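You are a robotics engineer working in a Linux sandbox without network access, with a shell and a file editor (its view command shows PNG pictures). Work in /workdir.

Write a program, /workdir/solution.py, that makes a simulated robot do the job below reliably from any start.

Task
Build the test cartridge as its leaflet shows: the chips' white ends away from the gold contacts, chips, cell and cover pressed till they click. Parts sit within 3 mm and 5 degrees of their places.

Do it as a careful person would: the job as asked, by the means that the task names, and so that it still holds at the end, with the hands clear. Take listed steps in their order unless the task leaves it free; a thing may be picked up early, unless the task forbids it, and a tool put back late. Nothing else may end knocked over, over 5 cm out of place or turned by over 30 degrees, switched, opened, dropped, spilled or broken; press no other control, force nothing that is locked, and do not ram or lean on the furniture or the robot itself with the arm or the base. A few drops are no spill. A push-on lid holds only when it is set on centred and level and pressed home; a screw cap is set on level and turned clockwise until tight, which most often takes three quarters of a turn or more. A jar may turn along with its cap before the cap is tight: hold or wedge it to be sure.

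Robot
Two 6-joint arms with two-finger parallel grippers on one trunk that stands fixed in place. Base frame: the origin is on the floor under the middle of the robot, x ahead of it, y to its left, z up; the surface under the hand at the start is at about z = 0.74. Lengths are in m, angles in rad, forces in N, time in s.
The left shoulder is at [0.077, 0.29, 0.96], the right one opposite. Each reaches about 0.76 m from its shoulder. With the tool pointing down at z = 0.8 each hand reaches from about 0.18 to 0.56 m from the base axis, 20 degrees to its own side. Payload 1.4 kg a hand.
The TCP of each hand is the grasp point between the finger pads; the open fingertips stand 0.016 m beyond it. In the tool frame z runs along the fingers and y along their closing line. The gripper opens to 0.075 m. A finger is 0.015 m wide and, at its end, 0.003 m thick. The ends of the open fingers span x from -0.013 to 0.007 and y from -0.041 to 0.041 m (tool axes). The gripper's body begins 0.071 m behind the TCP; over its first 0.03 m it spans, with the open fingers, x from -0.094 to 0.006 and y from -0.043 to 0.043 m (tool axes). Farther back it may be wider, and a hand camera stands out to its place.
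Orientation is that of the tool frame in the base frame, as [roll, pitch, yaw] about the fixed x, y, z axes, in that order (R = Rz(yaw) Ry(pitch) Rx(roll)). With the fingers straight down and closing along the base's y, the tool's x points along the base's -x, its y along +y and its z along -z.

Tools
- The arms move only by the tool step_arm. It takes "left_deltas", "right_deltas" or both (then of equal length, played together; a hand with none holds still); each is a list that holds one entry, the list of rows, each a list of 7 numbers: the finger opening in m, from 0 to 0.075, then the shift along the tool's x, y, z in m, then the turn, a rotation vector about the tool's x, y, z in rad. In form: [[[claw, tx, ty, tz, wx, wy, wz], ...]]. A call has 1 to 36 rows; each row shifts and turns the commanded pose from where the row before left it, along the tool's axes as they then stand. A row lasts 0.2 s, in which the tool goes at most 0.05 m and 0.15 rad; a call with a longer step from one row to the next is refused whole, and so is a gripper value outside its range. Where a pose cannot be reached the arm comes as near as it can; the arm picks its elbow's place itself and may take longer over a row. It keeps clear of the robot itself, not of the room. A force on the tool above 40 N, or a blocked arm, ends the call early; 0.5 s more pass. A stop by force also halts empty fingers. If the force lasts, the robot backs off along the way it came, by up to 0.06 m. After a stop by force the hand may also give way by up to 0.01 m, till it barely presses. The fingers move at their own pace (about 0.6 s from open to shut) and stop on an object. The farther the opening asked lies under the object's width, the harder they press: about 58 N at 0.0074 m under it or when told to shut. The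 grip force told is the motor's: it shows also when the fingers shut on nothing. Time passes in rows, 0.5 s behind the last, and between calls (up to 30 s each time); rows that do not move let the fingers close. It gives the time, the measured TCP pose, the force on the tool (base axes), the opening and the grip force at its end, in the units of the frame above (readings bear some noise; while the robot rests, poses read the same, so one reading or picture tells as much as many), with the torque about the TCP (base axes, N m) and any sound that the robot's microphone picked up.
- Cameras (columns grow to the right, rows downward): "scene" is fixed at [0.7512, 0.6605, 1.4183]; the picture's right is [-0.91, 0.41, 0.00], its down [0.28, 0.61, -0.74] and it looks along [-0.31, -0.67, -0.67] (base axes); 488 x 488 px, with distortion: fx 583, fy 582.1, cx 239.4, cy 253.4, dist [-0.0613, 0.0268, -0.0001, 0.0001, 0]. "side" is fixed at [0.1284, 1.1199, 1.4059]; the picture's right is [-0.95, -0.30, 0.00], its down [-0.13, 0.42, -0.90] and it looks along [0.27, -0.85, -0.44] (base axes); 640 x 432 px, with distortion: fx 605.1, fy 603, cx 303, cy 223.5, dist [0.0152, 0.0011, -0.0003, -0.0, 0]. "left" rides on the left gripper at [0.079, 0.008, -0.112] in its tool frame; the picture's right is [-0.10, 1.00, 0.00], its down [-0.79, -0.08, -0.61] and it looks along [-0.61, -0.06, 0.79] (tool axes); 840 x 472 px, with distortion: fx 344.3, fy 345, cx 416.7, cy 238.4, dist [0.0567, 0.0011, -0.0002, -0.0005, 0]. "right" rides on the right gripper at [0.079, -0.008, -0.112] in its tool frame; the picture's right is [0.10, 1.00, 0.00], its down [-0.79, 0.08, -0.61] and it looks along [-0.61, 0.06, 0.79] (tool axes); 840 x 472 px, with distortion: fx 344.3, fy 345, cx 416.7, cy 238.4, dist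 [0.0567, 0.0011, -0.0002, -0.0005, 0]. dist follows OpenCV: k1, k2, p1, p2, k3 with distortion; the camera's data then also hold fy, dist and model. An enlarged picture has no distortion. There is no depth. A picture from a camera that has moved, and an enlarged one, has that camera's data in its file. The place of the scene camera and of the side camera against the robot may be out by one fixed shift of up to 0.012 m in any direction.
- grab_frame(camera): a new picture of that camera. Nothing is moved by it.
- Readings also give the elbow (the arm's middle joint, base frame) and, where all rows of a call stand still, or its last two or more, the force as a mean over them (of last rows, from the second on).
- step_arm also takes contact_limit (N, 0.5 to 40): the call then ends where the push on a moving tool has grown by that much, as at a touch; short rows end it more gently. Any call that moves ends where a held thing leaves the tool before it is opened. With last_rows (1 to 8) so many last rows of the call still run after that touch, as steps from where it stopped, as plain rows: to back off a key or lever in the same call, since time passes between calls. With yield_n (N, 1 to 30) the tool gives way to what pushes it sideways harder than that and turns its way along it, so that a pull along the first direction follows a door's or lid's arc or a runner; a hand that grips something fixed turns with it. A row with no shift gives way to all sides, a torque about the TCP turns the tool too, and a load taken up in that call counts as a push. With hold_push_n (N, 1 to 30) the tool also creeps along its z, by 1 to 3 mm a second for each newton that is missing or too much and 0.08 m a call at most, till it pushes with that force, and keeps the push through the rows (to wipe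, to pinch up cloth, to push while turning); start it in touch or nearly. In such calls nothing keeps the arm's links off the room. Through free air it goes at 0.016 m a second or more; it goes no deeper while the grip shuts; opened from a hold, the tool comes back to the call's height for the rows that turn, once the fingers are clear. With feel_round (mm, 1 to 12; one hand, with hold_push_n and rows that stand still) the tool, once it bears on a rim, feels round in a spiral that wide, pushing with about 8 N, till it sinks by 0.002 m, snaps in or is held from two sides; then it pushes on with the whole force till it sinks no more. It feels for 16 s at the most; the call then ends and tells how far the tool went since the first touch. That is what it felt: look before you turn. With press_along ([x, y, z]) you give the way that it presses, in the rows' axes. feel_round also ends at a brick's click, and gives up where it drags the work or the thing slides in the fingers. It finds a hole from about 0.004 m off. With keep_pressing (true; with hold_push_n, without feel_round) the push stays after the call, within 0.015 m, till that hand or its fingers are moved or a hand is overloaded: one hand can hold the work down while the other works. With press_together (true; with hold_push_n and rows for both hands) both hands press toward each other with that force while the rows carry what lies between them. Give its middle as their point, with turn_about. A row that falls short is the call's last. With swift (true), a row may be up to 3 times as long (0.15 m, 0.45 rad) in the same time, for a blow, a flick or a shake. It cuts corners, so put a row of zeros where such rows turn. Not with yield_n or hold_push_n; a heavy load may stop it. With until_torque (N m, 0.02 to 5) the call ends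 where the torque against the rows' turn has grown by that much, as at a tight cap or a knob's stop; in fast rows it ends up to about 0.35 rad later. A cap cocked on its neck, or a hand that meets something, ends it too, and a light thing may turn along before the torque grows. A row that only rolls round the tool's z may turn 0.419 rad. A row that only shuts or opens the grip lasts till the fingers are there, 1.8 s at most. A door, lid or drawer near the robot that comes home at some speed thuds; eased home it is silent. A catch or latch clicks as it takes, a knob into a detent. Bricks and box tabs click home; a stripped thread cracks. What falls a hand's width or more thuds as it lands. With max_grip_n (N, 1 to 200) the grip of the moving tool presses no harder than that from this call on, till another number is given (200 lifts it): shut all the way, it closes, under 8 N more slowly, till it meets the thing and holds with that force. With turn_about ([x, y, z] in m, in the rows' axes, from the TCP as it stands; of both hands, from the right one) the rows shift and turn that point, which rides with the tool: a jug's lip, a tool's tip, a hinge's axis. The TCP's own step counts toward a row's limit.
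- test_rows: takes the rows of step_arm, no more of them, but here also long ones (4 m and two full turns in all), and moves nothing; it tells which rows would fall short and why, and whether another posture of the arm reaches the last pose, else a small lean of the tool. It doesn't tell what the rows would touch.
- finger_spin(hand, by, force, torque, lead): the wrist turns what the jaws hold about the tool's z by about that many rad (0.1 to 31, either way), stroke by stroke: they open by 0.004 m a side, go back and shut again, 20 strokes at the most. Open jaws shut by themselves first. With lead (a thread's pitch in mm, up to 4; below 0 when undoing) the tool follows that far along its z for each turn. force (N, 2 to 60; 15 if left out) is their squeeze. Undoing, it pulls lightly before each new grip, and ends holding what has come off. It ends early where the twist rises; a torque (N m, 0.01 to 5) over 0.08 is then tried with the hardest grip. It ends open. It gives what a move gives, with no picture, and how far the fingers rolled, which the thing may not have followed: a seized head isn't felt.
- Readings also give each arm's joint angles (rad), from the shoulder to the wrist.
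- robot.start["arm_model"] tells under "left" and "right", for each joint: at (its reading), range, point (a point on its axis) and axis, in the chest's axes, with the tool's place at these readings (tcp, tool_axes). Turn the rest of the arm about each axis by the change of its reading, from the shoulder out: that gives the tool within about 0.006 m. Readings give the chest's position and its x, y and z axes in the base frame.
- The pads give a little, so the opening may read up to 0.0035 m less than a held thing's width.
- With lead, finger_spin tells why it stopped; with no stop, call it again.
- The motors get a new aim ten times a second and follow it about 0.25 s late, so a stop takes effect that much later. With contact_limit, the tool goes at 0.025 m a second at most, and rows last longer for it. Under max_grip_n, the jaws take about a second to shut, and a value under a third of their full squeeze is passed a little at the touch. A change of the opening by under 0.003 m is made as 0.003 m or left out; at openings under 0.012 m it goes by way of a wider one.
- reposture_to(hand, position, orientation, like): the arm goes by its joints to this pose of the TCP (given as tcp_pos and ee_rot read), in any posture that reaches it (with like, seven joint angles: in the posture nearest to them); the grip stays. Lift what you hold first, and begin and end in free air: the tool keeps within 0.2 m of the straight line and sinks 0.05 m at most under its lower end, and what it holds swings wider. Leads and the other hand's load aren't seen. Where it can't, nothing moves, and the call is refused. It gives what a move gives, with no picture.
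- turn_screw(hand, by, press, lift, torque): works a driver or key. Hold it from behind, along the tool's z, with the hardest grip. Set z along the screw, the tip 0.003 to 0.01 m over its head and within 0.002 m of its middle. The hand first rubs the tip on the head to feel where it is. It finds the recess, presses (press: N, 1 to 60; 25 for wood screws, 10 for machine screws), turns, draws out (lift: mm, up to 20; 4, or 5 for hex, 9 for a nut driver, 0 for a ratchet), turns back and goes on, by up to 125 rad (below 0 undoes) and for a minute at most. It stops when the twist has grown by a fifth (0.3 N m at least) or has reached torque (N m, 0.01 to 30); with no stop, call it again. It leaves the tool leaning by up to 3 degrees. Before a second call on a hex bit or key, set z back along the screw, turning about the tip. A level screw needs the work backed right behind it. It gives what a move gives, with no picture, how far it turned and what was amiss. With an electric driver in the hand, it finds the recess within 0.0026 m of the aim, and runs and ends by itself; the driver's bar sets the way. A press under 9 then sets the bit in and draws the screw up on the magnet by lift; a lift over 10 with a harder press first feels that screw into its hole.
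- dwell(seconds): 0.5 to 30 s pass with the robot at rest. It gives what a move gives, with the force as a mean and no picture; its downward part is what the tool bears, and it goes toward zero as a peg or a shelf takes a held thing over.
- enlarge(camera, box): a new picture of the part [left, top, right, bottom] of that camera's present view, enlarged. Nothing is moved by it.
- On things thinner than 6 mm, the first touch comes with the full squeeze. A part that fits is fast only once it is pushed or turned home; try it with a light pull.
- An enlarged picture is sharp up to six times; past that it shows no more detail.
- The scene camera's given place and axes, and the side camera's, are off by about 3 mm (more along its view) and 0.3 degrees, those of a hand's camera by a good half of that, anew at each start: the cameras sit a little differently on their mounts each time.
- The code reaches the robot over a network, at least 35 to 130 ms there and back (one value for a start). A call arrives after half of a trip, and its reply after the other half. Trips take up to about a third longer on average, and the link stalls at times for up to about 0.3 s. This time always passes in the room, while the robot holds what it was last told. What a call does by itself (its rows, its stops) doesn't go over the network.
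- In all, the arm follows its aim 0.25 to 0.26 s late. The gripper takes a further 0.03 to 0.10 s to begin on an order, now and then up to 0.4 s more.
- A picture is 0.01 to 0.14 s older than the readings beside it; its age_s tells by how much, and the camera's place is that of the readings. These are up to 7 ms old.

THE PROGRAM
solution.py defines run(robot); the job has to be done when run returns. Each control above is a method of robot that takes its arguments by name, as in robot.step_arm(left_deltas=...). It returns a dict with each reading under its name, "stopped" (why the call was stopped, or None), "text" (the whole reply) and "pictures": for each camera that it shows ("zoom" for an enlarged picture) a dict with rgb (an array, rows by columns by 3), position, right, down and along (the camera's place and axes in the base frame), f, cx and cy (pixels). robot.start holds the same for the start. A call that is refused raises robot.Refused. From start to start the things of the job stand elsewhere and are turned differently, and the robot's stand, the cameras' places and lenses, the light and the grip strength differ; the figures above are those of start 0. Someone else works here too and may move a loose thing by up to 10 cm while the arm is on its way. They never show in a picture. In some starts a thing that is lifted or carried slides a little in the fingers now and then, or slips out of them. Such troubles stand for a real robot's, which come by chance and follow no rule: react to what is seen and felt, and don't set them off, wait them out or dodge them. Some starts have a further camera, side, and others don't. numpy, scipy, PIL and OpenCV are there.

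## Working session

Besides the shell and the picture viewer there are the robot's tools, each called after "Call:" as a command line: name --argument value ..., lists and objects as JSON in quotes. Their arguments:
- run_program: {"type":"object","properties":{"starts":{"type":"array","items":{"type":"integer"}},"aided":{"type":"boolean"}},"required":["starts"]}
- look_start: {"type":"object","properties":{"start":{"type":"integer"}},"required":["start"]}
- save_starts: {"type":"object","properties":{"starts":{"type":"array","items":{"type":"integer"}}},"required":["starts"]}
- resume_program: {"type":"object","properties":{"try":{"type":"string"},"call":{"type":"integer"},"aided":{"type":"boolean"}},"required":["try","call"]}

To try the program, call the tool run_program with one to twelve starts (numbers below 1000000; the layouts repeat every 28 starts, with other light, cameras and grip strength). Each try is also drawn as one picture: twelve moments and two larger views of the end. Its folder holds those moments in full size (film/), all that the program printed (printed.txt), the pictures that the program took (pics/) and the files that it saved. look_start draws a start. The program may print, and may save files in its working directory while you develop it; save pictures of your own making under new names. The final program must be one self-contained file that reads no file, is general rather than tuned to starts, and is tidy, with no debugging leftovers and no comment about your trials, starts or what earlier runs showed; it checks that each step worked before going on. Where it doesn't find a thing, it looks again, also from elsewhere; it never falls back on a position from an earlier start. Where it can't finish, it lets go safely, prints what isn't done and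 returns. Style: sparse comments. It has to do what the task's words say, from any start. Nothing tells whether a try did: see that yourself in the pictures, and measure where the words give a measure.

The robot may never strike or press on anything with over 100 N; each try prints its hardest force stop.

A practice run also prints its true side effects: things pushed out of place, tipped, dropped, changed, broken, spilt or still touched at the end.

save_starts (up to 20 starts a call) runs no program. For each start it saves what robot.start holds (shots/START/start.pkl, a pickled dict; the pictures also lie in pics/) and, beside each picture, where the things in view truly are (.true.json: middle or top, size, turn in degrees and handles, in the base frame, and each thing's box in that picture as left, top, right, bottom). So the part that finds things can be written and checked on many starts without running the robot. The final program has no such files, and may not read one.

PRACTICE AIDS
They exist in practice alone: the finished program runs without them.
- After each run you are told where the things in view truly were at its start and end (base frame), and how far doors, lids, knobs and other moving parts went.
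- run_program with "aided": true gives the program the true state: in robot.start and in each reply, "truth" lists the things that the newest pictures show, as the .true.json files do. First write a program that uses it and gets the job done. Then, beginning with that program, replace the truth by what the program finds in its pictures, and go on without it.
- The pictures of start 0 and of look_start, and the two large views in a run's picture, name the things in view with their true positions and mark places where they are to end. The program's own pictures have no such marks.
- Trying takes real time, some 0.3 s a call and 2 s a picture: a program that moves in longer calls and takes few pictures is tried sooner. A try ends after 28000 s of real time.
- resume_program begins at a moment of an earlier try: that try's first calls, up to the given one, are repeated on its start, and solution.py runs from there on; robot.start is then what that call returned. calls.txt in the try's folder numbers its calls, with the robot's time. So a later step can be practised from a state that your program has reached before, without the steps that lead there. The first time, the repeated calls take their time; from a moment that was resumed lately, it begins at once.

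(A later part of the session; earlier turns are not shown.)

```bash
cd /workdir && cat src/e_scene.py
```

```text
# ---------------------------------------------------------------- finding things

def slopes(rgb):
    """Colour gradients, evened out so that faint and strong edges count nearly alike."""
    image = cv2.GaussianBlur(rgb.astype("f4"), (0, 0), 1.1)
    g = np.dstack([cv2.Sobel(image, -1, 1, 0), cv2.Sobel(image, -1, 0, 1)]) / 8
    g /= np.sqrt((g ** 2).sum(2, keepdims=True) + 36)
    return g[..., :3].copy(), g[..., 3:].copy()


class Stencil:
    """Slides small drawings of a kind of part over the picture, up to reach mm from a point."""

    def __init__(self, pic, kind, point, reach):
        uv, zoom = pic.project(point), pic.fx / norm(point - pic.T[:3, 3])
        half, scale = 1.25 * kind.radius * zoom, min(1, 26 / (kind.radius * zoom))
        self.window = pic.cut(uv - half - reach * zoom, uv + half + reach * zoom, scale)
        self.stamp = pic.cut(uv - half, uv + half, 2 * scale)
        self.usable = (self.window and self.stamp and self.stamp.w // 2 <= self.window.w
                       and self.stamp.h // 2 <= self.window.h)
        if self.usable:
            self.seen = slopes(self.window.rgb)
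            self.ground = np.median(self.window.rgb.reshape(-1, 3), 0)

    def match(self, kind, T):
        """How well a part posed like T matches at best, and where its middle is in the window."""
        drawing, size = Drawing(self.stamp, [(kind.shape, T)]), (self.stamp.w // 2, self.stamp.h // 2)
        rgb = np.where(drawing.ids[..., None] < 0, self.ground, drawing.rgb)
        model = slopes(cv2.resize(rgb, size, interpolation=cv2.INTER_AREA))
        match = sum(cv2.matchTemplate(a, b, cv2.TM_CCORR) for a, b in zip(self.seen, model))
        _, best, _, corner = cv2.minMaxLoc(match)
        uv = corner + (self.stamp.project(apply(T, kind.middle)) - 0.5) / 2
        return best / np.sqrt(1 + np.square(model).sum()), uv


def likely_poses(pic, kinds, spot, tier):
    """The kinds and poses, lying about spot, whose drawings are most like the picture."""
    point, found = spot + [0, 0, kinds[0].middle[2]], []
    stencil = Stencil(pic, kinds[0], point, 0.95 * kinds[0].radius)
    for kind in kinds if stencil.usable else []:
        for (roll, pitch), yaw in itertools.product(kind.rests[tier], range(0, 360, 15)):
            T = turn(z=yaw) @ turn(y=pitch) @ turn(x=roll) @ shift(*-kind.middle)
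            level = spot[2] - apply(T, kind.corners)[:, 2].min()
            likeness, uv = stencil.match(kind, shift(*pic.on_level(pic.project(point), level)) @ T)
            found.append((likeness, kind, shift(*stencil.window.on_level(uv, level)) @ T))
    return [f[1:] for f in sorted(found, key=lambda f: -f[0])]


def strangeness(pic, bodies):
    """For each pixel, 0 to 1: how unlike it is to what the known bodies should show there."""
    drawing = Drawing(pic, bodies)
    seen, model = (np.log(cv2.GaussianBlur(rgb.astype("f4"), (0, 0), 0.8) + 25)
                   for rgb in (pic.rgb, drawing.rgb))
    hidden = drawing.hands(9) > 0
    off = seen - model
    off[hidden] = np.median(off[~hidden], 0)
    usual = cv2.medianBlur((off * 80 + 128).clip(0, 255).astype(np.uint8), 75)
    amount = np.abs(off - (usual - 128.0) / 80).max(2).astype("f4")
    return cv2.erode((amount - 0.12) / 0.3, np.ones((2, 2))).clip(0, 1) * ~hidden


def colour_error(pic, bodies, others):
    """How far the picture's colours are from the bodies', but for their brightness as a whole."""
    drawing = Drawing(pic, bodies + others)
    mine = drawing.shows(len(bodies))
    off = np.log((pic.rgb[mine] + 25.0) / (drawing.rgb[mine] + 25))
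    return np.abs(off - np.median(off)).max(1).mean() if mine.any() else np.inf


def explains(pic, bodies, others):
    """Whether the picture's colours are more like the bodies' than like those behind them."""
    without, drawing = Drawing(pic, others), Drawing(pic, bodies + others)
    mine, seen = drawing.shows(len(bodies)), np.log(pic.rgb + 25.0)
    rest = ~mine & (without.hands(9) == 0)
    if mine.sum() < 100 or rest.sum() < 100:
        return False
    seen -= np.median((seen - np.log(without.rgb + 25))[rest], 0)
    there, absent = ((seen - np.log(d.rgb + 25))[mine] for d in (drawing, without))
    there -= np.median(there).clip(-0.2, 0.2)
    return np.abs(there).max(1).mean() < 0.85 * np.abs(absent).max(1).mean() + 0.03


def in_the_open(pic, body, others):
    return Drawing(pic, [body] + others).shows(1).sum() > 0.45 * Drawing(pic, [body]).shows(1).sum()


def mat_pose(pic, level):
    """Roughly where the kit's blue mat lies."""
    cell = 4
    x, y = np.meshgrid(np.arange(150, 900, cell), np.arange(-700, 700, cell), indexing="ij")
    P = np.stack([x, y, np.full(x.shape, level)], -1)
    uv = pic.project(P).astype("f4")
    r, g, b = np.moveaxis(cv2.remap(pic.rgb, uv[..., 0], uv[..., 1], cv2.INTER_LINEAR) + 1.0, -1, 0)
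    votes = np.where((b > 1.2 * r) & (g > 1.15 * r) & (b < 1.7 * g), 1, -0.3 * pic.shows(P)).astype("f4")
    u, v = np.meshgrid(*[np.arange(-300, 301, cell)] * 2, indexing="ij")
    found = []
    for yaw in range(-90, 90, 3):
        along = apply(turn(z=-yaw), np.stack([u, v, 0 * u], -1))
        mat = (np.abs(along[..., :2]) <= [100, 280]).all(-1).astype("f4")
        _, best, _, (j, i) = cv2.minMaxLoc(cv2.filter2D(votes, -1, mat, borderType=cv2.BORDER_CONSTANT))
        found.append((best, x[i, j], y[i, j], yaw))
    _, x, y, yaw = max(found)
    return shift(x, y, level) @ turn(z=yaw)


class Part:
    """A part that has been found. While an arm holds it, held is its pose in that tool."""

    def __init__(self, kind, T):
        self.kind, self.lying = kind, T
        self.built = self.clicked = False
        self.arm = self.held = None

    @property
    def T(self):
        return self.arm.T @ self.held if self.arm else self.lying

    def put(self, T, arm=None):
        self.lying, self.arm, self.held = T, arm, arm and inv(arm.T) @ T

    def seen(self, T, pic):
        """Seen by the other hand, it tells where the holding hand is rather than how it is held."""
        if self.arm and self.arm.hand != pic.camera:
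            self.arm.T = T @ inv(self.held)
        else:
            self.put(T, self.arm)

    def middle(self):
        return apply(self.T, self.kind.middle)

    def around(self, margin):
        return apply(self.T, lattice(self.kind.bounds + np.tile([-margin, margin], 3), 1000))


class Scene:
    """What is known of the bench. Its frame is the base's, as near as the kit's pose tells it."""

    TABLE_HEIGHT = 740

    def __init__(self, link):
        self.link, self.kit, self.parts = link, None, []
        self.fastened = []  # kinds that have clicked home, and now go with the part that they are on
        self.lost = {}  # where parts that went missing were last seen
        self.doubtful = []  # spots that looked like a part but showed none
        self.arms = {hand: Arm(link, hand) for hand in HANDS}

    def part(self, kind):
        return next((p for p in self.parts if p.kind is kind), None)

    def seat(self, kind):
        if kind is UNREAD_CHIP:
            kind = self.unknown(BIG_CHIPS)[0]
        return (self.part(kind.on).T if kind.on else self.kit) @ kind.seat

    def unknown(self, kinds):
        return [kind for kind in kinds if not self.part(kind) and kind not in self.fastened]

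    def missing(self, kinds):
        absent = self.unknown(kinds)
        unread = [p for p in self.parts if p.kind is UNREAD_CHIP]
        if len(unread) >= len(set(absent) & set(BIG_CHIPS)):
            return [kind for kind in absent if kind not in BIG_CHIPS]
        return absent

    def members(self, kind, T):
        return [(kind, T)] + [(k, T @ k.seat) for k in self.fastened if k.on is kind]

    def shapes(self, kind, T):
        return [(k.shape, at) for k, at in self.members(kind, T)]

    def bodies(self, but=None, built=None):
        """Shapes and poses: all of them, those that stand fast (built), or the others."""
        fast, rest = [(KIT, self.kit)], []
        for part in self.parts:
            if part is not but:
                (fast if part.built else rest).extend(self.shapes(part.kind, part.T))
        for arm in self.arms.values():
            rest += finger_bodies(arm.T, arm.width()) + [(PALM, arm.T)]
        return {True: fast, False: rest, None: fast + rest}[built]

    def solids(self, but=None):
        return sum((solids_at(T, kind.boxes) for p in self.parts if p is not but and not p.arm
                    for kind, T in self.members(p.kind, p.T)), solids_at(self.kit, KIT_BOXES))

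    def ground(self, P):
        """The height of the mat or the table under P."""
        on_mat = (np.abs(apply(inv(self.kit), P)[..., :2]) < [100, 280]).all(-1)
        return self.kit[2, 3] + np.where(on_mat, 0, TABLE)

    def height(self, kind, T):
        """How far a part at T is over the ground."""
        corners = apply(T, kind.corners)
        return (corners[:, 2] - self.ground(corners)).min()

    def wedged(self, part):
        """Whether the part sticks in a foam block otherwise than through the block's slots."""
        x0, x1, y0, y1 = part.kind.bounds[:4] + [1.5, -1.5, 0.3, -0.3]
        T = inv(self.kit) @ part.T
        P = apply(T, lattice((x0, x1, y0, y1, 2, 2), 2))
        return any(((np.abs(P - [x, y, 7]) < [a, b, 4.5]).all(1)).any() and norm(T[:2, 3] - [x, y]) > 3
                   for x, y, a, b in FOAMS)

    def follow_kit(self):
        """In case the kit was pushed: finds it anew, and moves what lies on it along."""
        before = self.kit
        riders = [p for p in self.parts if not p.arm and self.ground(p.middle()) == before[2, 3]]
        self.find_kit()
        moved = gap(before, self.kit)
        if norm(moved[:3]) + 4 * abs(moved[5]) < 12 or abs(moved[5]) > 90:
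            self.kit = before
        for part in riders:
            part.put(self.kit @ inv(before) @ part.T)

    def find_kit(self, pic=None):
        pic = pic or Picture.of(self.link.call("grab_frame", camera="scene")["pictures"]["scene"])
        level = self.TABLE_HEIGHT - TABLE
        eye, rough = pic.T[:3, 3], mat_pose(pic, level)
        parts = [(KIT, np.eye(4)), (SHELL.shape, SHELL.seat)]
        fit = max((fit_pose([pic], parts, rough @ turn(z=yaw), variance(15, 12, 1.5, 3), [],
                            (25, 12, 6, 3, 2)) for yaw in (0, 180)), key=lambda f: f.score)
        if fit.sure(0.35, 60):
            kit = shift(*fit.T[:2, 3], level) @ turn(z=heading(fit.T))
            slant = apply(kit @ inv(fit.T), eye) - eye
            self.kit = shift(*-slant[:2]) @ kit

    def locate(self, arm, slack=0):
        """Wide looks, till the hand is found and no longer creeps."""
        for _ in range(4):
            before = arm.T
            pic = self.look(arm, slack=slack)
            if norm(gap(before, arm.T)[:3]) < 4 and (pic.anchored or slack):
                break
            slack = 10
            self.link.call("dwell", seconds=1)
        return pic

    def look(self, arm, focus=None, on_board=False, slack=0):
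        """A picture from the arm's camera. What stands fast in it tells where the arm truly is.

        on_board lets the board alone settle that, since all else has a little play against it.
        """
        pic = arm.shoot(focus)
        T, cov = arm.T, 4 * arm.doubt() + slack ** 2 * variance(1, 1, 0.2, 0.2)
        fast, rest = [(shape, inv(T) @ at) for shape, at in self.bodies(built=True)], self.bodies(built=False)
        doubt = np.sqrt(np.trace(cov[:3, :3])) + 2 * np.sqrt(np.trace(cov[3:, 3:]))
        radii = [r for r in (40, 20, 8, 4) if r < 1.5 * doubt] + [2, 1] + [0.5] * (focus is not None)
        fit = fit_pose([pic], fast, T, cov, rest, radii[:-2] if on_board else radii)
        if on_board:
            rest += [(shape, fit.T @ at) for shape, at in fast if shape is not BOARD.shape]
            board = [(shape, at) for shape, at in fast if shape is BOARD.shape]
            fit = fit_pose([pic], board, fit.T, cov, rest, (2, 1, 0.5), T)
        if fit.sure(0.4):
            arm.seen_at(T @ inv(fit.T) @ T, fit.cov)
            for other in self.arms.values():
                if not other.error.sightings:
                    other.drift[:3] = arm.drift[:3]
        pic.T, pic.anchored = arm.T @ arm.mount, fit.sure(0.4)
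        return pic

    def fit(self, kind, T, pic, spread, turning, but=None):
        """The best pose near T. Unless the part is held, a level one is preferred."""
        radii = [r for r in (24, 12, 6, 3) if r <= 2.5 * spread] + [1.5, 0.8, 0.5]
        middle = shift(*kind.middle)
        guesses = [(T @ middle, turning, 0)]
        if abs(T[2, 2]) > 0.96 and not (but and but.arm):
            guesses.append((levelled(T @ middle), 0.8, 0.04))
        looks = [self.shapes(kind, inv(middle))] + [[(shape, inv(middle))] for shape in kind.guises]
        others = self.bodies(but)
        fits = [(fit_pose([pic], shapes, guess, variance(spread, spread, lean, turning), others, radii),
                 bonus) for guess, lean, bonus in guesses for shapes in looks]
        fit = max(fits, key=lambda f: f[0].score + f[1])[0]
        fit.T = fit.T @ inv(middle)
        return fit

    def merit(self, pic, kind, fit, but=None):
        return fit.score - colour_error(pic, self.shapes(kind, fit.T), self.bodies(but))

    def believable(self, pic, kind, fit):
        if not fit.sure() or not -12 < self.height(kind, fit.T) < 30:
            return False
        return fit.sure(0.8, 80) or explains(pic, self.shapes(kind, fit.T), self.bodies())

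    def find(self, part, pic, spread, turning):
        """Corrects a part's pose by a picture, if the part is there; gives the fit."""
        fit = self.fit(part.kind, part.T, pic, spread, turning, part)
        while spread > 1.1 and not fit.sure(0.7):
            spread, turning = spread / 2, turning / 2
            fit = max(fit, self.fit(part.kind, part.T, pic, spread, turning, part), key=lambda f: f.score * f.sure())
        if fit.sure():
            part.seen(fit.T, pic)
        return fit

    def readings(self, part):
        """Each kind and turn that a part may prove to have once it is seen from above."""
        if part.kind not in BIG_CHIPS + [UNREAD_CHIP]:
            return [(part.kind, 0)]
        kinds = self.unknown(BIG_CHIPS) + [part.kind] * (part.kind in BIG_CHIPS)
        return list(itertools.product(kinds, (0, 180)))

    def find_holder(self, part, pic):
        """Roughly, by the other hand's picture of the part, where the hand that holds it is."""
        middle = part.middle()
        stencil = Stencil(pic, part.kind, middle, 35)
        if stencil.usable:
            _, uv = max((stencil.match(kind, part.T @ turn(z=yaw)) for kind, yaw in self.readings(part)),
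                        key=lambda match: match[0])
            there = pic.T[:3, 3] + apply(inv(pic.T), middle)[2] * stencil.window.rays(uv)
            part.arm.T = shift(*there - middle) @ part.arm.T

    def read_chip(self, part, pic, spread, turning):
        """Whether the chip is there, with any label that it may have, either way round."""
        fits = [(self.fit(kind, part.T @ turn(z=yaw), pic, spread, turning, part), kind, yaw)
                for kind, yaw in self.readings(part)]
        fit, kind, yaw = max(fits, key=lambda f: self.merit(pic, f[1], f[0], part))
        if fit.sure():
            part.kind = kind
            part.put(part.T @ turn(z=yaw), part.arm)
            part.seen(fit.T, pic)
        return fit.sure()

    def usual_places(self, kind):
        places = [self.kit @ home for home in kind.homes]
        if kind in self.lost and kind.on and self.part(kind.on):
            places += [self.seat(kind) @ shift(z=kind.proud), self.lost[kind]]
        return places

    def search(self, arm, kinds, patience):
        """Looks for the missing ones among kinds in what the arm's camera sees."""
        wide = self.locate(arm)
        for kind in self.missing(kinds):
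            for place in self.usual_places(kind):
                part = Part(kind, place)
                if self.in_sight(wide, part.around(0)) > 0.3:
                    pic = arm.shoot(part.around(10))
                    if self.believable(pic, kind, self.find(part, pic, 2, 3)):
                        self.add(part)
                        break
        for group in ([COVER], [BOARD], [SHELL], BIG_CHIPS, [LOGIC_CHIP], [CELL]):
            failed, first = [], group[0]
            if any(self.in_sight(wide, Part(first, self.kit @ T).around(0)) < 0.3 for T in first.homes):
                continue
            while len(failed) < patience:
                wanted = [kind for kind in self.missing(kinds) if kind in group]
                spot = self.strange_spot(wide, first.radius, failed) if wanted else None
                if spot is None:
                    break
                zoom = arm.shoot(spot + lattice((-1, 1, -1, 1, 0, 0), 2) * 2.3 * first.radius)
                if not self.identify(zoom, wanted + [UNREAD_CHIP] * (group is BIG_CHIPS), spot):
                    failed.append(spot)
            self.doubtful += failed

    def add(self, part):
        self.parts.append(part)
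        if part.kind is SHELL and norm(gap(part.T, self.seat(SHELL))) < 3.5:
            part.put(self.seat(SHELL))
            part.built = True

    def build_in(self, part):
        if part.kind.presses:
            self.parts.remove(part)
            self.fastened.append(part.kind)
        else:
            seat = self.seat(part.kind)
            off = inv(seat) @ part.T
            part.put(seat @ shift(*off[:2, 3]) @ turn(z=heading(off)))
            part.built = True

    def in_sight(self, pic, P):
        """The share of the points that the picture shows."""
        u, v = pic.project(P[pic.shows(P, 5)]).astype(int).T
        return (Drawing(pic, self.bodies()).hands(4)[v, u] == 0).sum() / len(P)

    def strange_spot(self, pic, radius, failed):
        """The place within reach that looks most like an unknown thing of that size."""
        uv = np.stack(np.meshgrid(np.arange(pic.w), np.arange(pic.h)), -1)
        P = pic.on_level(uv, self.kit[2, 3])
        x, y = P[..., 0], np.abs(P[..., 1])
        within = (x > 220) & (y < 540) & (np.hypot(x - 60, y - 300) < 700)
        x, y, _ = np.moveaxis(apply(inv(self.kit), P), -1, 0)
        lettering = (np.abs(x + 91) < 6) & (np.abs(y) < 48) & (np.ptp(pic.rgb, axis=2) < 70)
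        strange = strangeness(pic, self.bodies()) * (within & ~lettering)
        strange *= np.clip(1 - (x - LEAFLET_FOOT) / 40, 0, 1)
        for spots, weight in ((failed, 0), (self.doubtful, 0.4)):
            if spots:
                near = cKDTree(spots).query(P[::4, ::4])[0] < radius + 12
                strange[cv2.resize(near.astype(np.uint8), (pic.w, pic.h)) > 0] *= weight
        size = radius * pic.fx / norm(P[pic.h // 4, pic.w // 2] - pic.T[:3, 3])
        _, most, _, peak = cv2.minMaxLoc(cv2.GaussianBlur(strange.astype("f4"), (0, 0), 0.45 * size))
        if most < 0.04:
            return None
        level = self.ground(P[peak[::-1]])
        if (np.abs(apply(inv(self.seat(SHELL)), pic.on_level(peak, level + 15)))[:2] < [29, 62]).all():
            level = level + 10 * any(p.built for p in self.parts if p.kind is BOARD)
        return pic.on_level(peak, level + 5) - [0, 0, 5]

    def identify(self, pic, kinds, spot):
        found, known = [], [apply(T, k.middle) for p in self.parts for k, T in self.members(p.kind, p.T)]
        for tier in (0, 1):
            for kind, T in likely_poses(pic, kinds, spot, tier)[:5]:
                fit = self.fit(kind, T, pic, 5, 12)
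                alone = all(norm(apply(fit.T, kind.middle) - middle) > 7 for middle in known)
                if fit.sure(0.62, 40) and alone and self.believable(pic, kind, fit):
                    if in_the_open(pic, (kind.shape, fit.T), self.bodies()):
                        found.append((self.merit(pic, kind, fit), fit, kind))
            if any(fit.sure(0.75) for _, fit, _ in found):
                break
        if found:
            _, fit, kind = max(found, key=lambda f: f[0])
            unread = kind in BIG_CHIPS and not label_in_sight(fit.T, pic)
            ray = pic.T[:3, 3] - fit.T[:3, 3]
            sunk = max(0, -self.height(kind, fit.T))
            self.add(Part(UNREAD_CHIP if unread else kind, shift(*sunk * ray / ray[2]) @ fit.T))
        return bool(found)


def label_in_sight(T, pic):
    way = pic.T[:3, 3] - T[:3, 3]
    return T[:3, 2] @ way > 0.15 * norm(way)
```

```bash
cd /workdir && cat src/d_arm.py src/f_plan.py
```

```text
# ---------------------------------------------------------------- the robot

class Link:
    """The robot's controls and its latest readings."""

    def __init__(self, robot):
        self.robot, self.readings, self.clicks = robot, dict(robot.start), 0

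    def call(self, control, **arguments):
        reply = getattr(self.robot, control)(**arguments)
        self.readings.update(reply)
        self.clicks += bool(re.search("heard:.*(snap|click)", reply["text"]))
        return reply


class Camera:
    def __init__(self, link, name):
        self.link, self.name = link, name
        self.lens = link.robot.start["pictures"][name]
        self.first = Picture.of(self.lens)

    def shoot(self, T, focus=None):
        """A picture from pose T: all of the view, or enlarged round the points in focus."""
        if focus is None:
            shot = self.link.call("grab_frame", camera=self.name)["pictures"][self.name]
        else:
            C = apply(inv(T), focus)
            xy = (C[:, :2] / np.maximum(C[:, 2:], 20)).clip(-1.5, 1.5)
            if self.lens.get("dist") is not None:
                xy *= 1 + self.lens["dist"][0] * (xy ** 2).sum(1, keepdims=True)
            uv = xy * self.lens["f"] + [self.lens["cx"], self.lens["cy"]]
            size = np.array([self.first.w, self.first.h])
            half = size / 2 * np.clip((np.ptp(uv, axis=0) / size).max(), 1 / 6, 0.99)
            middle = ((uv.min(0) + uv.max(0)) / 2).clip(half, size - half)
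            box = np.r_[middle - half, middle + half].round(1).tolist()
            shot = self.link.call("enlarge", camera=self.name, box=box)["pictures"]["zoom"]
        pic = Picture.of(shot)
        pic.T, pic.camera = T, self.name
        return pic


class ArmError:
    """A Gaussian process over the arm's postures for how far the tool is from its reading."""

    PLAY = 0.12

    def __init__(self, hand):
        self.hand, self.sightings = hand, []

    def features(self, T):
        q = joints_for(self.hand, T)
        if np.isnan(q).any():
            q = joints_for(self.hand, shift(*(0.1 * ([60, 300 * HANDS[self.hand], 960] - T[:3, 3]))) @ T)
        q = np.nan_to_num(q)
        _, points, axes = forward(self.hand, q)
        J = np.c_[np.cross(axes, T[:3, 3] - points) * DEG, axes].T
        lever = np.linalg.norm(T[:2, 3] - points[:, :2], axis=1) / 400
        tool = np.kron(np.diag([2.0, 2.0]), T[:3, :3])
        frame = np.diag([8, 8, 4, 0.3, 0.3, 0.6])
        frame[:2, 5] = np.array([-T[1, 3], T[0, 3] - 500]) * 0.6 * DEG
        return q, J, np.c_[0.7 * J, 0.7 * (J * lever)[:, 1:4], tool, frame]

    @staticmethod
    def kernel(a, b):
        near = np.exp(-0.5 * ((a[0] - b[0]) ** 2).sum() / 0.7 ** 2)
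        return a[2] @ b[2].T + near * 0.25 ** 2 * a[1] @ b[1].T

    def learn(self, read, true, cov):
        f, error = self.features(read), gap(read, true)
        noise = cov + self.PLAY ** 2 * f[1] @ f[1].T + variance(0.2, 0.2, 0.05, 0.05)
        kept = [s for s in self.sightings for apart in [norm(s[0][0] - f[0])]
                if (apart > 0.08 or np.trace(s[2]) < 0.5 * np.trace(noise))
                and norm((s[1] - error) * [1, 1, 1, 3, 3, 3]) < 7 + 30 * apart]
        self.sightings = kept[-29:] + [(f, error, noise)]
        self.inverse = np.linalg.inv(np.block([
            [self.kernel(a[0], b[0]) + a[2] * (a is b) for b in self.sightings] for a in self.sightings]))

    def at(self, T):
        """The error to expect at the reading T, and its covariance."""
        f = self.features(T)
        cov = self.kernel(f, f) + self.PLAY ** 2 * f[1] @ f[1].T
        if not self.sightings:
            return np.zeros(6), cov
        K = np.hstack([self.kernel(f, s[0]) for s in self.sightings])
        gain = K @ self.inverse
        return gain @ np.concatenate([s[1] for s in self.sightings]), cov - gain @ K.T


class Arm:
    """T is where the tool truly is, as far as known; aim is the pose last commanded."""

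    SETTLING = 0.007  # rad a row: how fast the links take up a change in their errors

    def __init__(self, link, hand):
        self.link, self.hand = link, hand
        self.camera, self.error = Camera(link, hand), ArmError(hand)
        self.aim = self.T = self.read()
        self.claw = self.width()
        self.mount = inv(self.T) @ self.camera.first.T
        self.drift = np.zeros(6)  # the error to expect over the kit
        self.cut_short = self.adrift = False  # a move cut short leaves the robot's own aim in doubt

    def reading(self, name):
        return self.link.readings[f"{self.hand}_{name}"]

    def read(self):
        R = Rotation.from_euler("xyz", self.reading("ee_rot")).as_matrix()
        return pose(R, np.array(self.reading("tcp_pos")) * 1000)

    def width(self):
        return self.reading("gripper_width") * 1000

    def lift_force(self):
        return self.reading("wrist_force")[2]

    def shoot(self, focus=None):
        return self.camera.shoot(self.T @ self.mount, focus)

    def calibrate(self):
        """Finds how the camera sits on the hand from the fingertips in its picture."""
        pic = self.camera.shoot(self.mount, lattice((-8, 8, -48, 48, -20, 20), 100))
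        fit = fit_pose([pic], finger_bodies(np.eye(4), self.width(), 1), np.eye(4),
                       variance(1.6, 1.6, 0.1, 0.1), [], (5, 2, 1, 0.5))
        if fit.sure():
            self.mount = inv(fit.T) @ self.mount

    def ease(self, T):
        true = shift(*-self.drift[:3]) @ T
        return np.minimum(ease(self.hand, true), ease(self.hand, swivelled(true, -self.drift[3:])))

    def inward(self):
        """The level direction from the tool to the shoulder."""
        way = np.r_[[60, 300 * HANDS[self.hand]] - self.T[:2, 3], 0]
        return way / norm(way)

    def downward(self, spot):
        """The way to command for a push straight down on a spot.

        Under load the soft arm lets the fingertips run outward and away from the wrist.
        """
        aside = 0.25 * self.inward()[:2] + ((self.T @ WRIST)[:2] - spot[:2]) / 120
        return np.r_[aside * min(1, 0.6 / norm(aside)), -1]

    def doubt(self):
        return self.error.at(self.read())[1]

    def seen_at(self, T, cov):
        self.error.learn(self.read(), T, cov)
        self.T = T
        self.drift = self.error.at(tool_pose((500, 100 * HANDS[self.hand], 800), 0, 20))[0]

    def reading_for(self, T):
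        return nudged(T, -self.error.at(nudged(T, -self.error.at(T)[0]))[0])

    def follow(self, path, claw=None, **options):
        """Moves through true poses, one a row."""
        self.claw = self.claw if claw is None else claw
        first, last = gap(self.T, self.aim), gap(path[-1], self.reading_for(path[-1]))
        aims = [nudged(T, first + (last - first) * (k + 1) / len(path)) for k, T in enumerate(path)]
        return self.command(aims, **options)

    def settle(self, aim, back):
        """Comes to an aim slowly and always from one side, so that the joints' play repeats."""
        start = shift(*back) @ aim
        aside = shift(*4 * np.cross(self.inward(), [0, 0, 1]) + [0, 0, 3]) @ start
        rise = [shift(*back) @ self.aim] if gap(self.aim, start)[:3] @ back > 0 else []
        return self.command([*rise, aside, *between(aside, start, 2, 5), *between(start, aim, 2.4, 5)])

    def push(self, d, steps=1, **options):
        return self.command([shift(*np.multiply(d, (k + 1) / steps)) @ self.aim for k in range(steps)],
                            **options)

    def bear(self, way, force, steps):
        """Pushes harder step by step, till the force is reached or something clicks."""
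        clicks, rest = self.link.clicks, self.lift_force()
        for step in steps:
            stopped = self.push(step * way, 2)["stopped"]
            if stopped or self.link.clicks > clicks or self.lift_force() - rest > force:
                break

    def rows_to(self, aims):
        """Rows through the aims, slower where the arm is so stretched that its errors change fast."""
        poses, rows, owed = np.array([self.aim, *aims]), [], 0
        errors = joints_for(self.hand, swivelled(poses, self.drift[3:])) - joints_for(self.hand, poses)
        changes = np.nan_to_num(np.abs(np.diff(errors, axis=0)).max(1) / self.SETTLING, nan=4).clip(0, 12)
        for target, change in zip(aims, changes):
            steps = between(self.aim, target, 48, 8.3, max(1, int(owed + change - 2)))
            owed = max(0, owed + change - len(steps))
            for T in steps:
                d = inv(self.aim) @ T
                step = np.r_[(d[:3, 3] / 1000).round(4), rotvec(d).round(3)]
                rows.append([round(float(np.clip(self.claw, 0, 75)) / 1000, 4), *step.tolist()])
                self.aim = self.aim @ pose(rot(step[3:]), step[:3] * 1000)
        return rows

    def command(self, aims, **options):
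        rows, before = self.rows_to(aims), self.read()
        play = gap(before, self.T) - self.error.at(before)[0]
        for k in range(0, len(rows), 36):
            reply = self.link.call("step_arm", **{f"{self.hand}_deltas": [rows[k:k + 36]]}, **options)
            self.cut_short = bool(reply["stopped"]) or "out of reach" in reply["text"]
            if self.cut_short:
                self.aim, self.adrift = self.read(), True
                break
        play *= np.exp(-(norm(gap(before, self.read())[:3]) / 25) ** 2)
        self.T = nudged(self.read(), self.error.at(self.read())[0] + play)
        return reply

    def restate_aim(self):
        """In free air: makes the robot's aim the same as ours again."""
        with contextlib.suppress(self.link.robot.Refused):
            self.link.call("reposture_to", hand=self.hand, like=self.reading("joint angles"),
                           position=(self.aim[:3, 3] / 1000).tolist(),
                           orientation=Rotation.from_matrix(self.aim[:3, :3]).as_euler("xyz").tolist())
            self.T, self.adrift = nudged(self.read(), self.error.at(self.read())[0]), False

    def go(self, T, claw=None, step=25, **options):
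        return self.follow(between(self.T, T, step, 7), claw, **options)

    def grip(self, claw, **options):
        self.claw = claw
        return self.command([self.aim], **options)


# ---------------------------------------------------------------- choosing grips and places

def shortfall(value, wanted):
    return np.maximum(wanted - value, 0)


def cheapest(costs, count):
    order = np.argsort(costs)[:count]
    return order[np.isfinite(costs[order])]


def crowding(room):
    return np.where(room > -3, 0.25 * shortfall(room, 4) + 3 * shortfall(room, 1.5), np.inf)


def viewpoint(spot, distance):
    """The hand and the tool pose that show a spot best, well clear of the fingers."""
    back = shift(*-(EYE + distance * np.array([-0.37, 0, 0.93])))
    options = [(8 * shortfall(ease(hand, T), 0.3) + abs(lean - 5) / 30 + abs(yaw) / 60
                + 0.01 * shortfall(side * T[1, 3], 50) + 0.05 * shortfall(T[0, 3], 250), hand, T)
               for hand, side in HANDS.items() for yaw in range(-45, 46, 15)
               for lean in range(-15, 36, 5) for T in [tool_pose(spot, yaw, lean) @ back]]
    return min(options, key=lambda option: option[0])[1:]


class Planner:
    SPARE_TO_TAKE, SPARE_TO_LEAVE = 10, 5.5  # how much wider than the part the fingers open
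    REGRIP, HANDOVER = 3, 6

    def __init__(self, scene):
        self.scene = scene

    def reach_cost(self, hand, tools):
        """How awkward it is for a hand to work from above at tool poses; infinite if it can't."""
        arm = self.scene.arms[hand]
        room = np.minimum(arm.ease(tools), arm.ease(shift(z=25) @ tools))
        down, view = -tools[..., 2, 2], tools[..., 2, :3] @ EYE / norm(EYE)
        cost = (10 * shortfall(room, 0.25) + 30 * shortfall(room, 0.13) + 2 * (1 - down)
                + 6 * shortfall(view, 0.55))
        return np.where((room > 0.003) & (down > 0.62), cost, np.inf)

    def work_cost(self, hand, tools, widths, spare, solids, own=()):
        """reach_cost, plus a cost for coming near things with the fingers open or shut."""
        cost = self.reach_cost(hand, tools)
        ok = np.flatnonzero(np.isfinite(cost))
        wide, shut = (hand_points(tools[ok], widths[ok] + extra) for extra in (spare, 0))
        room = np.minimum(clearance(wide, solids), clearance(shut, solids))
        room = np.minimum(room, 2 * clearance(wide, own))
        P = apply(inv(self.scene.kit), wide)
        near_leaflet = (P[..., 0] - LEAFLET_FOOT - 0.5 * (P[..., 2] - TABLE)).max(-1)
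        cost[ok] += crowding(room) + 0.12 * np.maximum(near_leaflet, 0)
        return cost

    def grip_cost(self, hand, part, T, spare, grips=None):
        """The cost of holding the part at T: with each grip of its kind, or as it is held now."""
        kind = part.kind
        grips, widths = grips or (kind.grips, kind.widths)
        return self.work_cost(hand, T @ grips, widths, spare, self.scene.solids(part),
                              solids_at(T, kind.boxes))

    def seat_cost(self, hand, part, grips=None):
        """The cost of pushing the part home with each grip, or of setting it on with a given one."""
        kind = part.kind
        T = self.scene.seat(kind) @ shift(z=kind.proud * (1 if grips else 0.5))
        grips = grips or (kind.holds, kind.widths)
        askew = (T @ grips[0])[:, :2] @ WRIST - T[:2, 3]
        return (self.grip_cost(hand, part, T, self.SPARE_TO_LEAVE, grips)
                + bool(kind.presses) * (np.linalg.norm(askew, axis=1) / 75) ** 2)

    @staticmethod
    def present_grip(part):
        return inv(part.held)[None], np.array([part.arm.width() + 1])

    def free_places(self, part, rest=np.eye(4)):
        """Poses in which the part would lie on the mat or the table with room all round."""
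        kit, kind = self.scene.kit, part.kind
        places = np.array([kit @ shift(x, y) @ turn(z=yaw) for x in range(-215, 70, 35)
                           for y in range(-245, 246, 35) for yaw in range(0, 360, 15)])
        x0, x1, y0, y1 = kind.bounds[:4] + [-17, 17, -17, 17]
        P = np.swapaxes(places[:, :3, :3] @ lattice((x0, x1, y0, y1, 2, 13), 13).T + places[:, :3, 3:], 1, 2)
        ground = self.scene.ground(P)
        places[:, 2, 3] = ground[:, 0]
        P[..., 2] += ground - kit[2, 3]
        ok = (np.ptp(ground, axis=1) == 0) & (P[..., 0].min(1) > 250)
        ok &= apply(inv(kit), P)[..., 0].max(1) < LEAFLET_FOOT
        places = places[ok][clearance(P[ok], self.scene.solids(part)) > 0]
        return places @ shift(z=-apply(rest, kind.corners)[:, 2].min()) @ rest

    def on_flat(self, hand, places, grips, widths):
        """For each place and grip: the cost of holding the part there on bare ground."""
        room = 2.5 * hand_points(grips, widths)[..., 2].min(-1)
        return self.reach_cost(hand, places[:, None] @ grips) + crowding(room)

    def onward(self, part, places, at_seat):
        """For each place: the cost of taking the part from there to its seat."""
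        kind, best = part.kind, np.full(len(places), np.inf)
        for hand in HANDS:
            k = cheapest(at_seat[hand] + kind.costs, 40)
            costs = self.on_flat(hand, places, kind.grips[k], kind.widths[k])
            best = np.minimum(best, (costs + at_seat[hand][k] + kind.costs[k]).min(1, initial=np.inf))
        return best

    def pick(self, part):
        """For each hand, the cost of each grip on the part as it lies, with all that follows."""
        kind = part.kind
        at_seat = {hand: self.seat_cost(hand, part) for hand in HANDS}
        height = self.scene.height(kind, part.T)
        T = shift(z=-height * (height < 3 and abs(part.T[2, 2]) > 0.99)) @ part.T
        here = {hand: self.grip_cost(hand, part, T, self.SPARE_TO_TAKE) + kind.costs for hand in HANDS}
        from_below = kind.grips[:, 2, 2]
        passing = self.HANDOVER + 15 * shortfall(from_below, 0.4)
        total = {hand: here[hand] + np.where(from_below > -0.3, passing, at_seat[hand]) for hand in HANDS}
        if min(total[hand].min() for hand in HANDS) > self.REGRIP:
            places = self.free_places(part)
            onward = self.onward(part, places, at_seat)
            for hand in HANDS:
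                k = cheapest(here[hand], 80)
                costs = self.on_flat(hand, places, kind.holds[k], kind.widths[k]) + onward[:, None]
                total[hand][k] = np.minimum(total[hand][k],
                                            here[hand][k] + self.REGRIP + costs.min(0, initial=np.inf))
        return total

    def place_to_lay(self, part, rest=None):
        """Where to lay the held part, upright for a better grip or else in a given rest; the cost."""
        hand, grip = part.arm.hand, self.present_grip(part)
        lying = np.eye(4) if rest is None else rest
        tips = hand_points(lying @ grip[0][0], grip[1][0])[:, 2].min()
        drop = shortfall(tips, apply(lying, part.kind.corners)[:, 2].min() + 0.6)
        places = shift(z=drop) @ self.free_places(part, lying)
        costs = self.reach_cost(hand, places @ grip[0][0]) + (drop if drop < 5 else np.inf)
        costs += np.linalg.norm(places[:, :2, 3] - part.T[:2, 3], axis=1) / 400
        if rest is None:
            costs += self.onward(part, places, {h: self.seat_cost(h, part) for h in HANDS})
        options = [(costs[k] - self.reach_cost(hand, places[k] @ grip[0][0])
                    + self.grip_cost(hand, part, places[k], self.SPARE_TO_LEAVE, grip)[0], places[k])
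                   for k in cheapest(costs, 15)]
        return min(options, key=lambda option: option[0], default=(np.inf, None))

    def press(self, part, last):
        """The hand, pose and opening at which both fingertips bear on the seated part.

        The wrist is soft, so the push runs along the line from it to the fingertips.
        """
        kind = part.kind
        top = self.scene.seat(kind) @ shift(z=kind.top)
        tools, widths = map(np.array, zip(*[(top @ turn(z=yaw + flip) @ tip, width) for yaw, width in kind.presses
                                            for flip in (0, 180) for tip in TIPS]))
        askew = tools[:, :2, :] @ WRIST - top[:2, 3]
        tools[:, :2, 3] += 0.04 * askew
        change = np.linalg.norm(tools[:, :3, :3] - last.T[:3, :3], axis=(1, 2))
        costs = {hand: self.work_cost(hand, tools, widths, 0, self.scene.solids(part))
                 + (np.linalg.norm(askew, axis=1) / 35) ** 2
                 + (0.4 * change if hand == last.hand else 1.5) for hand in HANDS}
        hand = min(costs, key=lambda h: costs[h].min())
        return hand, tools[costs[hand].argmin()], widths[costs[hand].argmin()]

    def sweep(self, part):
        """The hand, first pose and shift with which shut fingers push the part into the open."""
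        corners, middle, solids = apply(part.T, part.kind.corners), part.middle(), self.scene.solids(part)
        tips = np.array([turn(z=yaw) @ tip for yaw in range(-60, 61, 30) for tip in TIPS[7::3]])
        low, options = corners[:, 2].min(), [(np.inf, None, None, None)]
        for angle, level in itertools.product(range(0, 360, 30), np.arange(low + 2.5, corners[:, 2].max() - 2, 2.5)):
            way = turn(z=angle)[:3, 0]
            behind = ((middle - corners) @ way).max() + 8
            goal = apply(shift(*(behind + 6) * way + [0, 0, 5]) @ part.T, lattice(part.kind.bounds, 8))
            there = shortfall(clearance(goal, solids), 12) + abs(goal[:, 0].mean() - 400) / 50 + (level - low) / 3
            tools = shift(*(middle - behind * way)[:2], level) @ tips
            for hand in HANDS:
                costs = np.max([self.work_cost(hand, shift(*s * way) @ tools, np.zeros(len(tools)), 0, solids)
                                for s in np.linspace(0, behind + 12, 4)], 0)
                options.append((costs.min() + there, hand, tools[costs.argmin()], (behind + 12) * way))
        return min(options, key=lambda option: option[0])[1:]

    def hold_down(self, part, hand):
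        """A pose in which that hand's shut fingertips bear on the mat, near the held part."""
        kit, holder = self.scene.kit, part.arm
        tools = np.array([kit @ shift(x, y) @ turn(z=yaw) @ tip for x in range(-90, 91, 15)
                          for y in range(-255, 256, 15) for yaw in range(-90, 91, 30) for tip in TIPS[7::2]])
        way = tools[:, :3, 3] - part.middle()
        tools = tools[(HANDS[hand] * way[:, 1] > 50) & (np.linalg.norm(way, axis=1) < 320)]
        costs = np.linalg.norm(tools[:, :3, 3] - part.middle(), axis=1) / 30 + self.reach_cost(hand, tools)
        costs += (np.linalg.norm(tools[:, :2] @ WRIST - tools[:, :2, 3], axis=1) / 50) ** 2
        busy = np.vstack([hand_points(holder.T, holder.width()), apply(holder.T, CAMERA_ROOM)])
        busy, solids = cKDTree(np.vstack([busy, busy + [0, 0, 30]])), self.scene.solids()
        for k in cheapest(costs, None):
            P = np.vstack([hand_points(tools[k], 0), apply(tools[k], CAMERA_ROOM)])
            if busy.query(P)[0].min() > 42 and clearance(P + [0, 0, 8], solids[:1] + solids[2:]) > 8:
                return tools[k]

    def taking_grips(self, part, taker):
        """For each grip: the cost for the other hand to take the held part so and go on with it."""
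        kind, (giving, width) = part.kind, self.present_grip(part)
        costs = kind.costs + 4 * shortfall(-kind.holds[:, 2, 2], 0.95)
        if kind is not UNREAD_CHIP:
            costs += np.minimum(self.seat_cost(taker, part), self.REGRIP)
        facing = kind.holds[:, :3, 2] @ giving[0, :3, 2] < -0.2
        costs[~facing | (kind.holds[:, 2, 2] > -0.8)] = np.inf
        giver = cKDTree(hand_points(giving[0], width[0]))
        for k in np.flatnonzero(np.isfinite(costs)):
            P = hand_points(kind.holds[k], kind.widths[k] + np.array([0, self.SPARE_TO_TAKE]))
            room = giver.query(P.reshape(-1, 3), distance_upper_bound=20)[0].min()
            costs[k] += crowding(min(room, 20) - 4.5) + crowding(2 * clearance(P[1], solids_at(np.eye(4), kind.boxes)))
        return costs

    def posture_cost(self, hand, tools, middles):
        """How awkward tool poses are for a hand that meets the other one at middles."""
        arm = self.scene.arms[hand]
        room = np.minimum(arm.ease(tools), arm.ease(tools @ shift(z=-70)))
        wrist = tools[..., :3, :] @ WRIST
        ok = (room > 0.12) & (HANDS[hand] * (wrist - middles)[..., 1] > 70)
        cost = np.where(ok, 8 * shortfall(room, 0.35), np.inf)
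        P = hand_points(tools[ok], np.full(ok.sum(), 50))[:, ::3]
        cost[ok] += np.where((P[..., 2].min(1) > self.scene.kit[2, 3] + 38) & (P[..., 0].min(1) > 200),
                             0, np.inf)
        return cost

    def meeting(self, part, taker):
        """A pose for the held part in the air, and the grip with which the other hand takes it."""
        kind, level = part.kind, self.scene.kit[2, 3]
        grip_costs = self.taking_grips(part, taker)
        turns = np.array([pose(R) for R in Rotation.random(2500, random_state=0).as_matrix()])
        poses = np.concatenate([shift(x, y, level + z) @ turns @ shift(*-kind.middle)
                                for x in (320, 370) for y in (-50, 0, 50) for z in (60, 85, 110)])
        middles = poses[:, :3, :] @ np.r_[kind.middle, 1]
        costs = self.posture_cost(part.arm.hand, poses @ inv(part.held), middles) + middles[:, 2] / 50
        costs += 0.3 * np.linalg.norm(poses[:, :3, :3] - part.T[:3, :3], axis=(1, 2))
        near = np.flatnonzero(np.isfinite(costs))
        options = [(np.inf, None, None)]
        for k in cheapest(grip_costs, None):
            if grip_costs[k] + costs.min() > min(option[0] for option in options) - 1:
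                break
            total = costs[near] + self.posture_cost(taker, poses[near] @ kind.holds[k], middles[near])
            options += [(total[i] + grip_costs[k], poses[near[i]], k) for i in cheapest(total, 1)]
        return min(options, key=lambda option: option[0])[1:]
```

```bash
cd /workdir && grep -n -i "trouble" runs/048_start*/log.txt | cut -c1-170 | head -40; ls runs/048_start63 | grep -E "o1(6[6-9]|7[0-3])|d1(6[6-9]|7[0-3])"; grep -n -E "^ *(16[5-9]|17[0-3])[ :]" runs/048_start63/log.txt | cut -c1-220 | head -40
```

```text
runs/048_start63/log.txt:67:[172] Trouble: the chip's label cannot be read
runs/048_start65/log.txt:69:[173] Trouble: the big chip is not where it was
runs/048_start67/log.txt:81:[185] Trouble: the place for the logic chip is not to be seen
runs/048_start67/log.txt:111:[236] Trouble: the coin cell is not where it was
runs/048_start68/log.txt:118:[306] Trouble: stopped in row 12 (right hand): the held thing left the tool; the commanded pose is now the measured one
runs/048_start69/log.txt:65:[157] Trouble: the picture chip is not where it was
d171_read.pkl
d172_read.pkl
o167_0.jpg
o169_1.jpg
o171_2.jpg
o172_3.jpg
```

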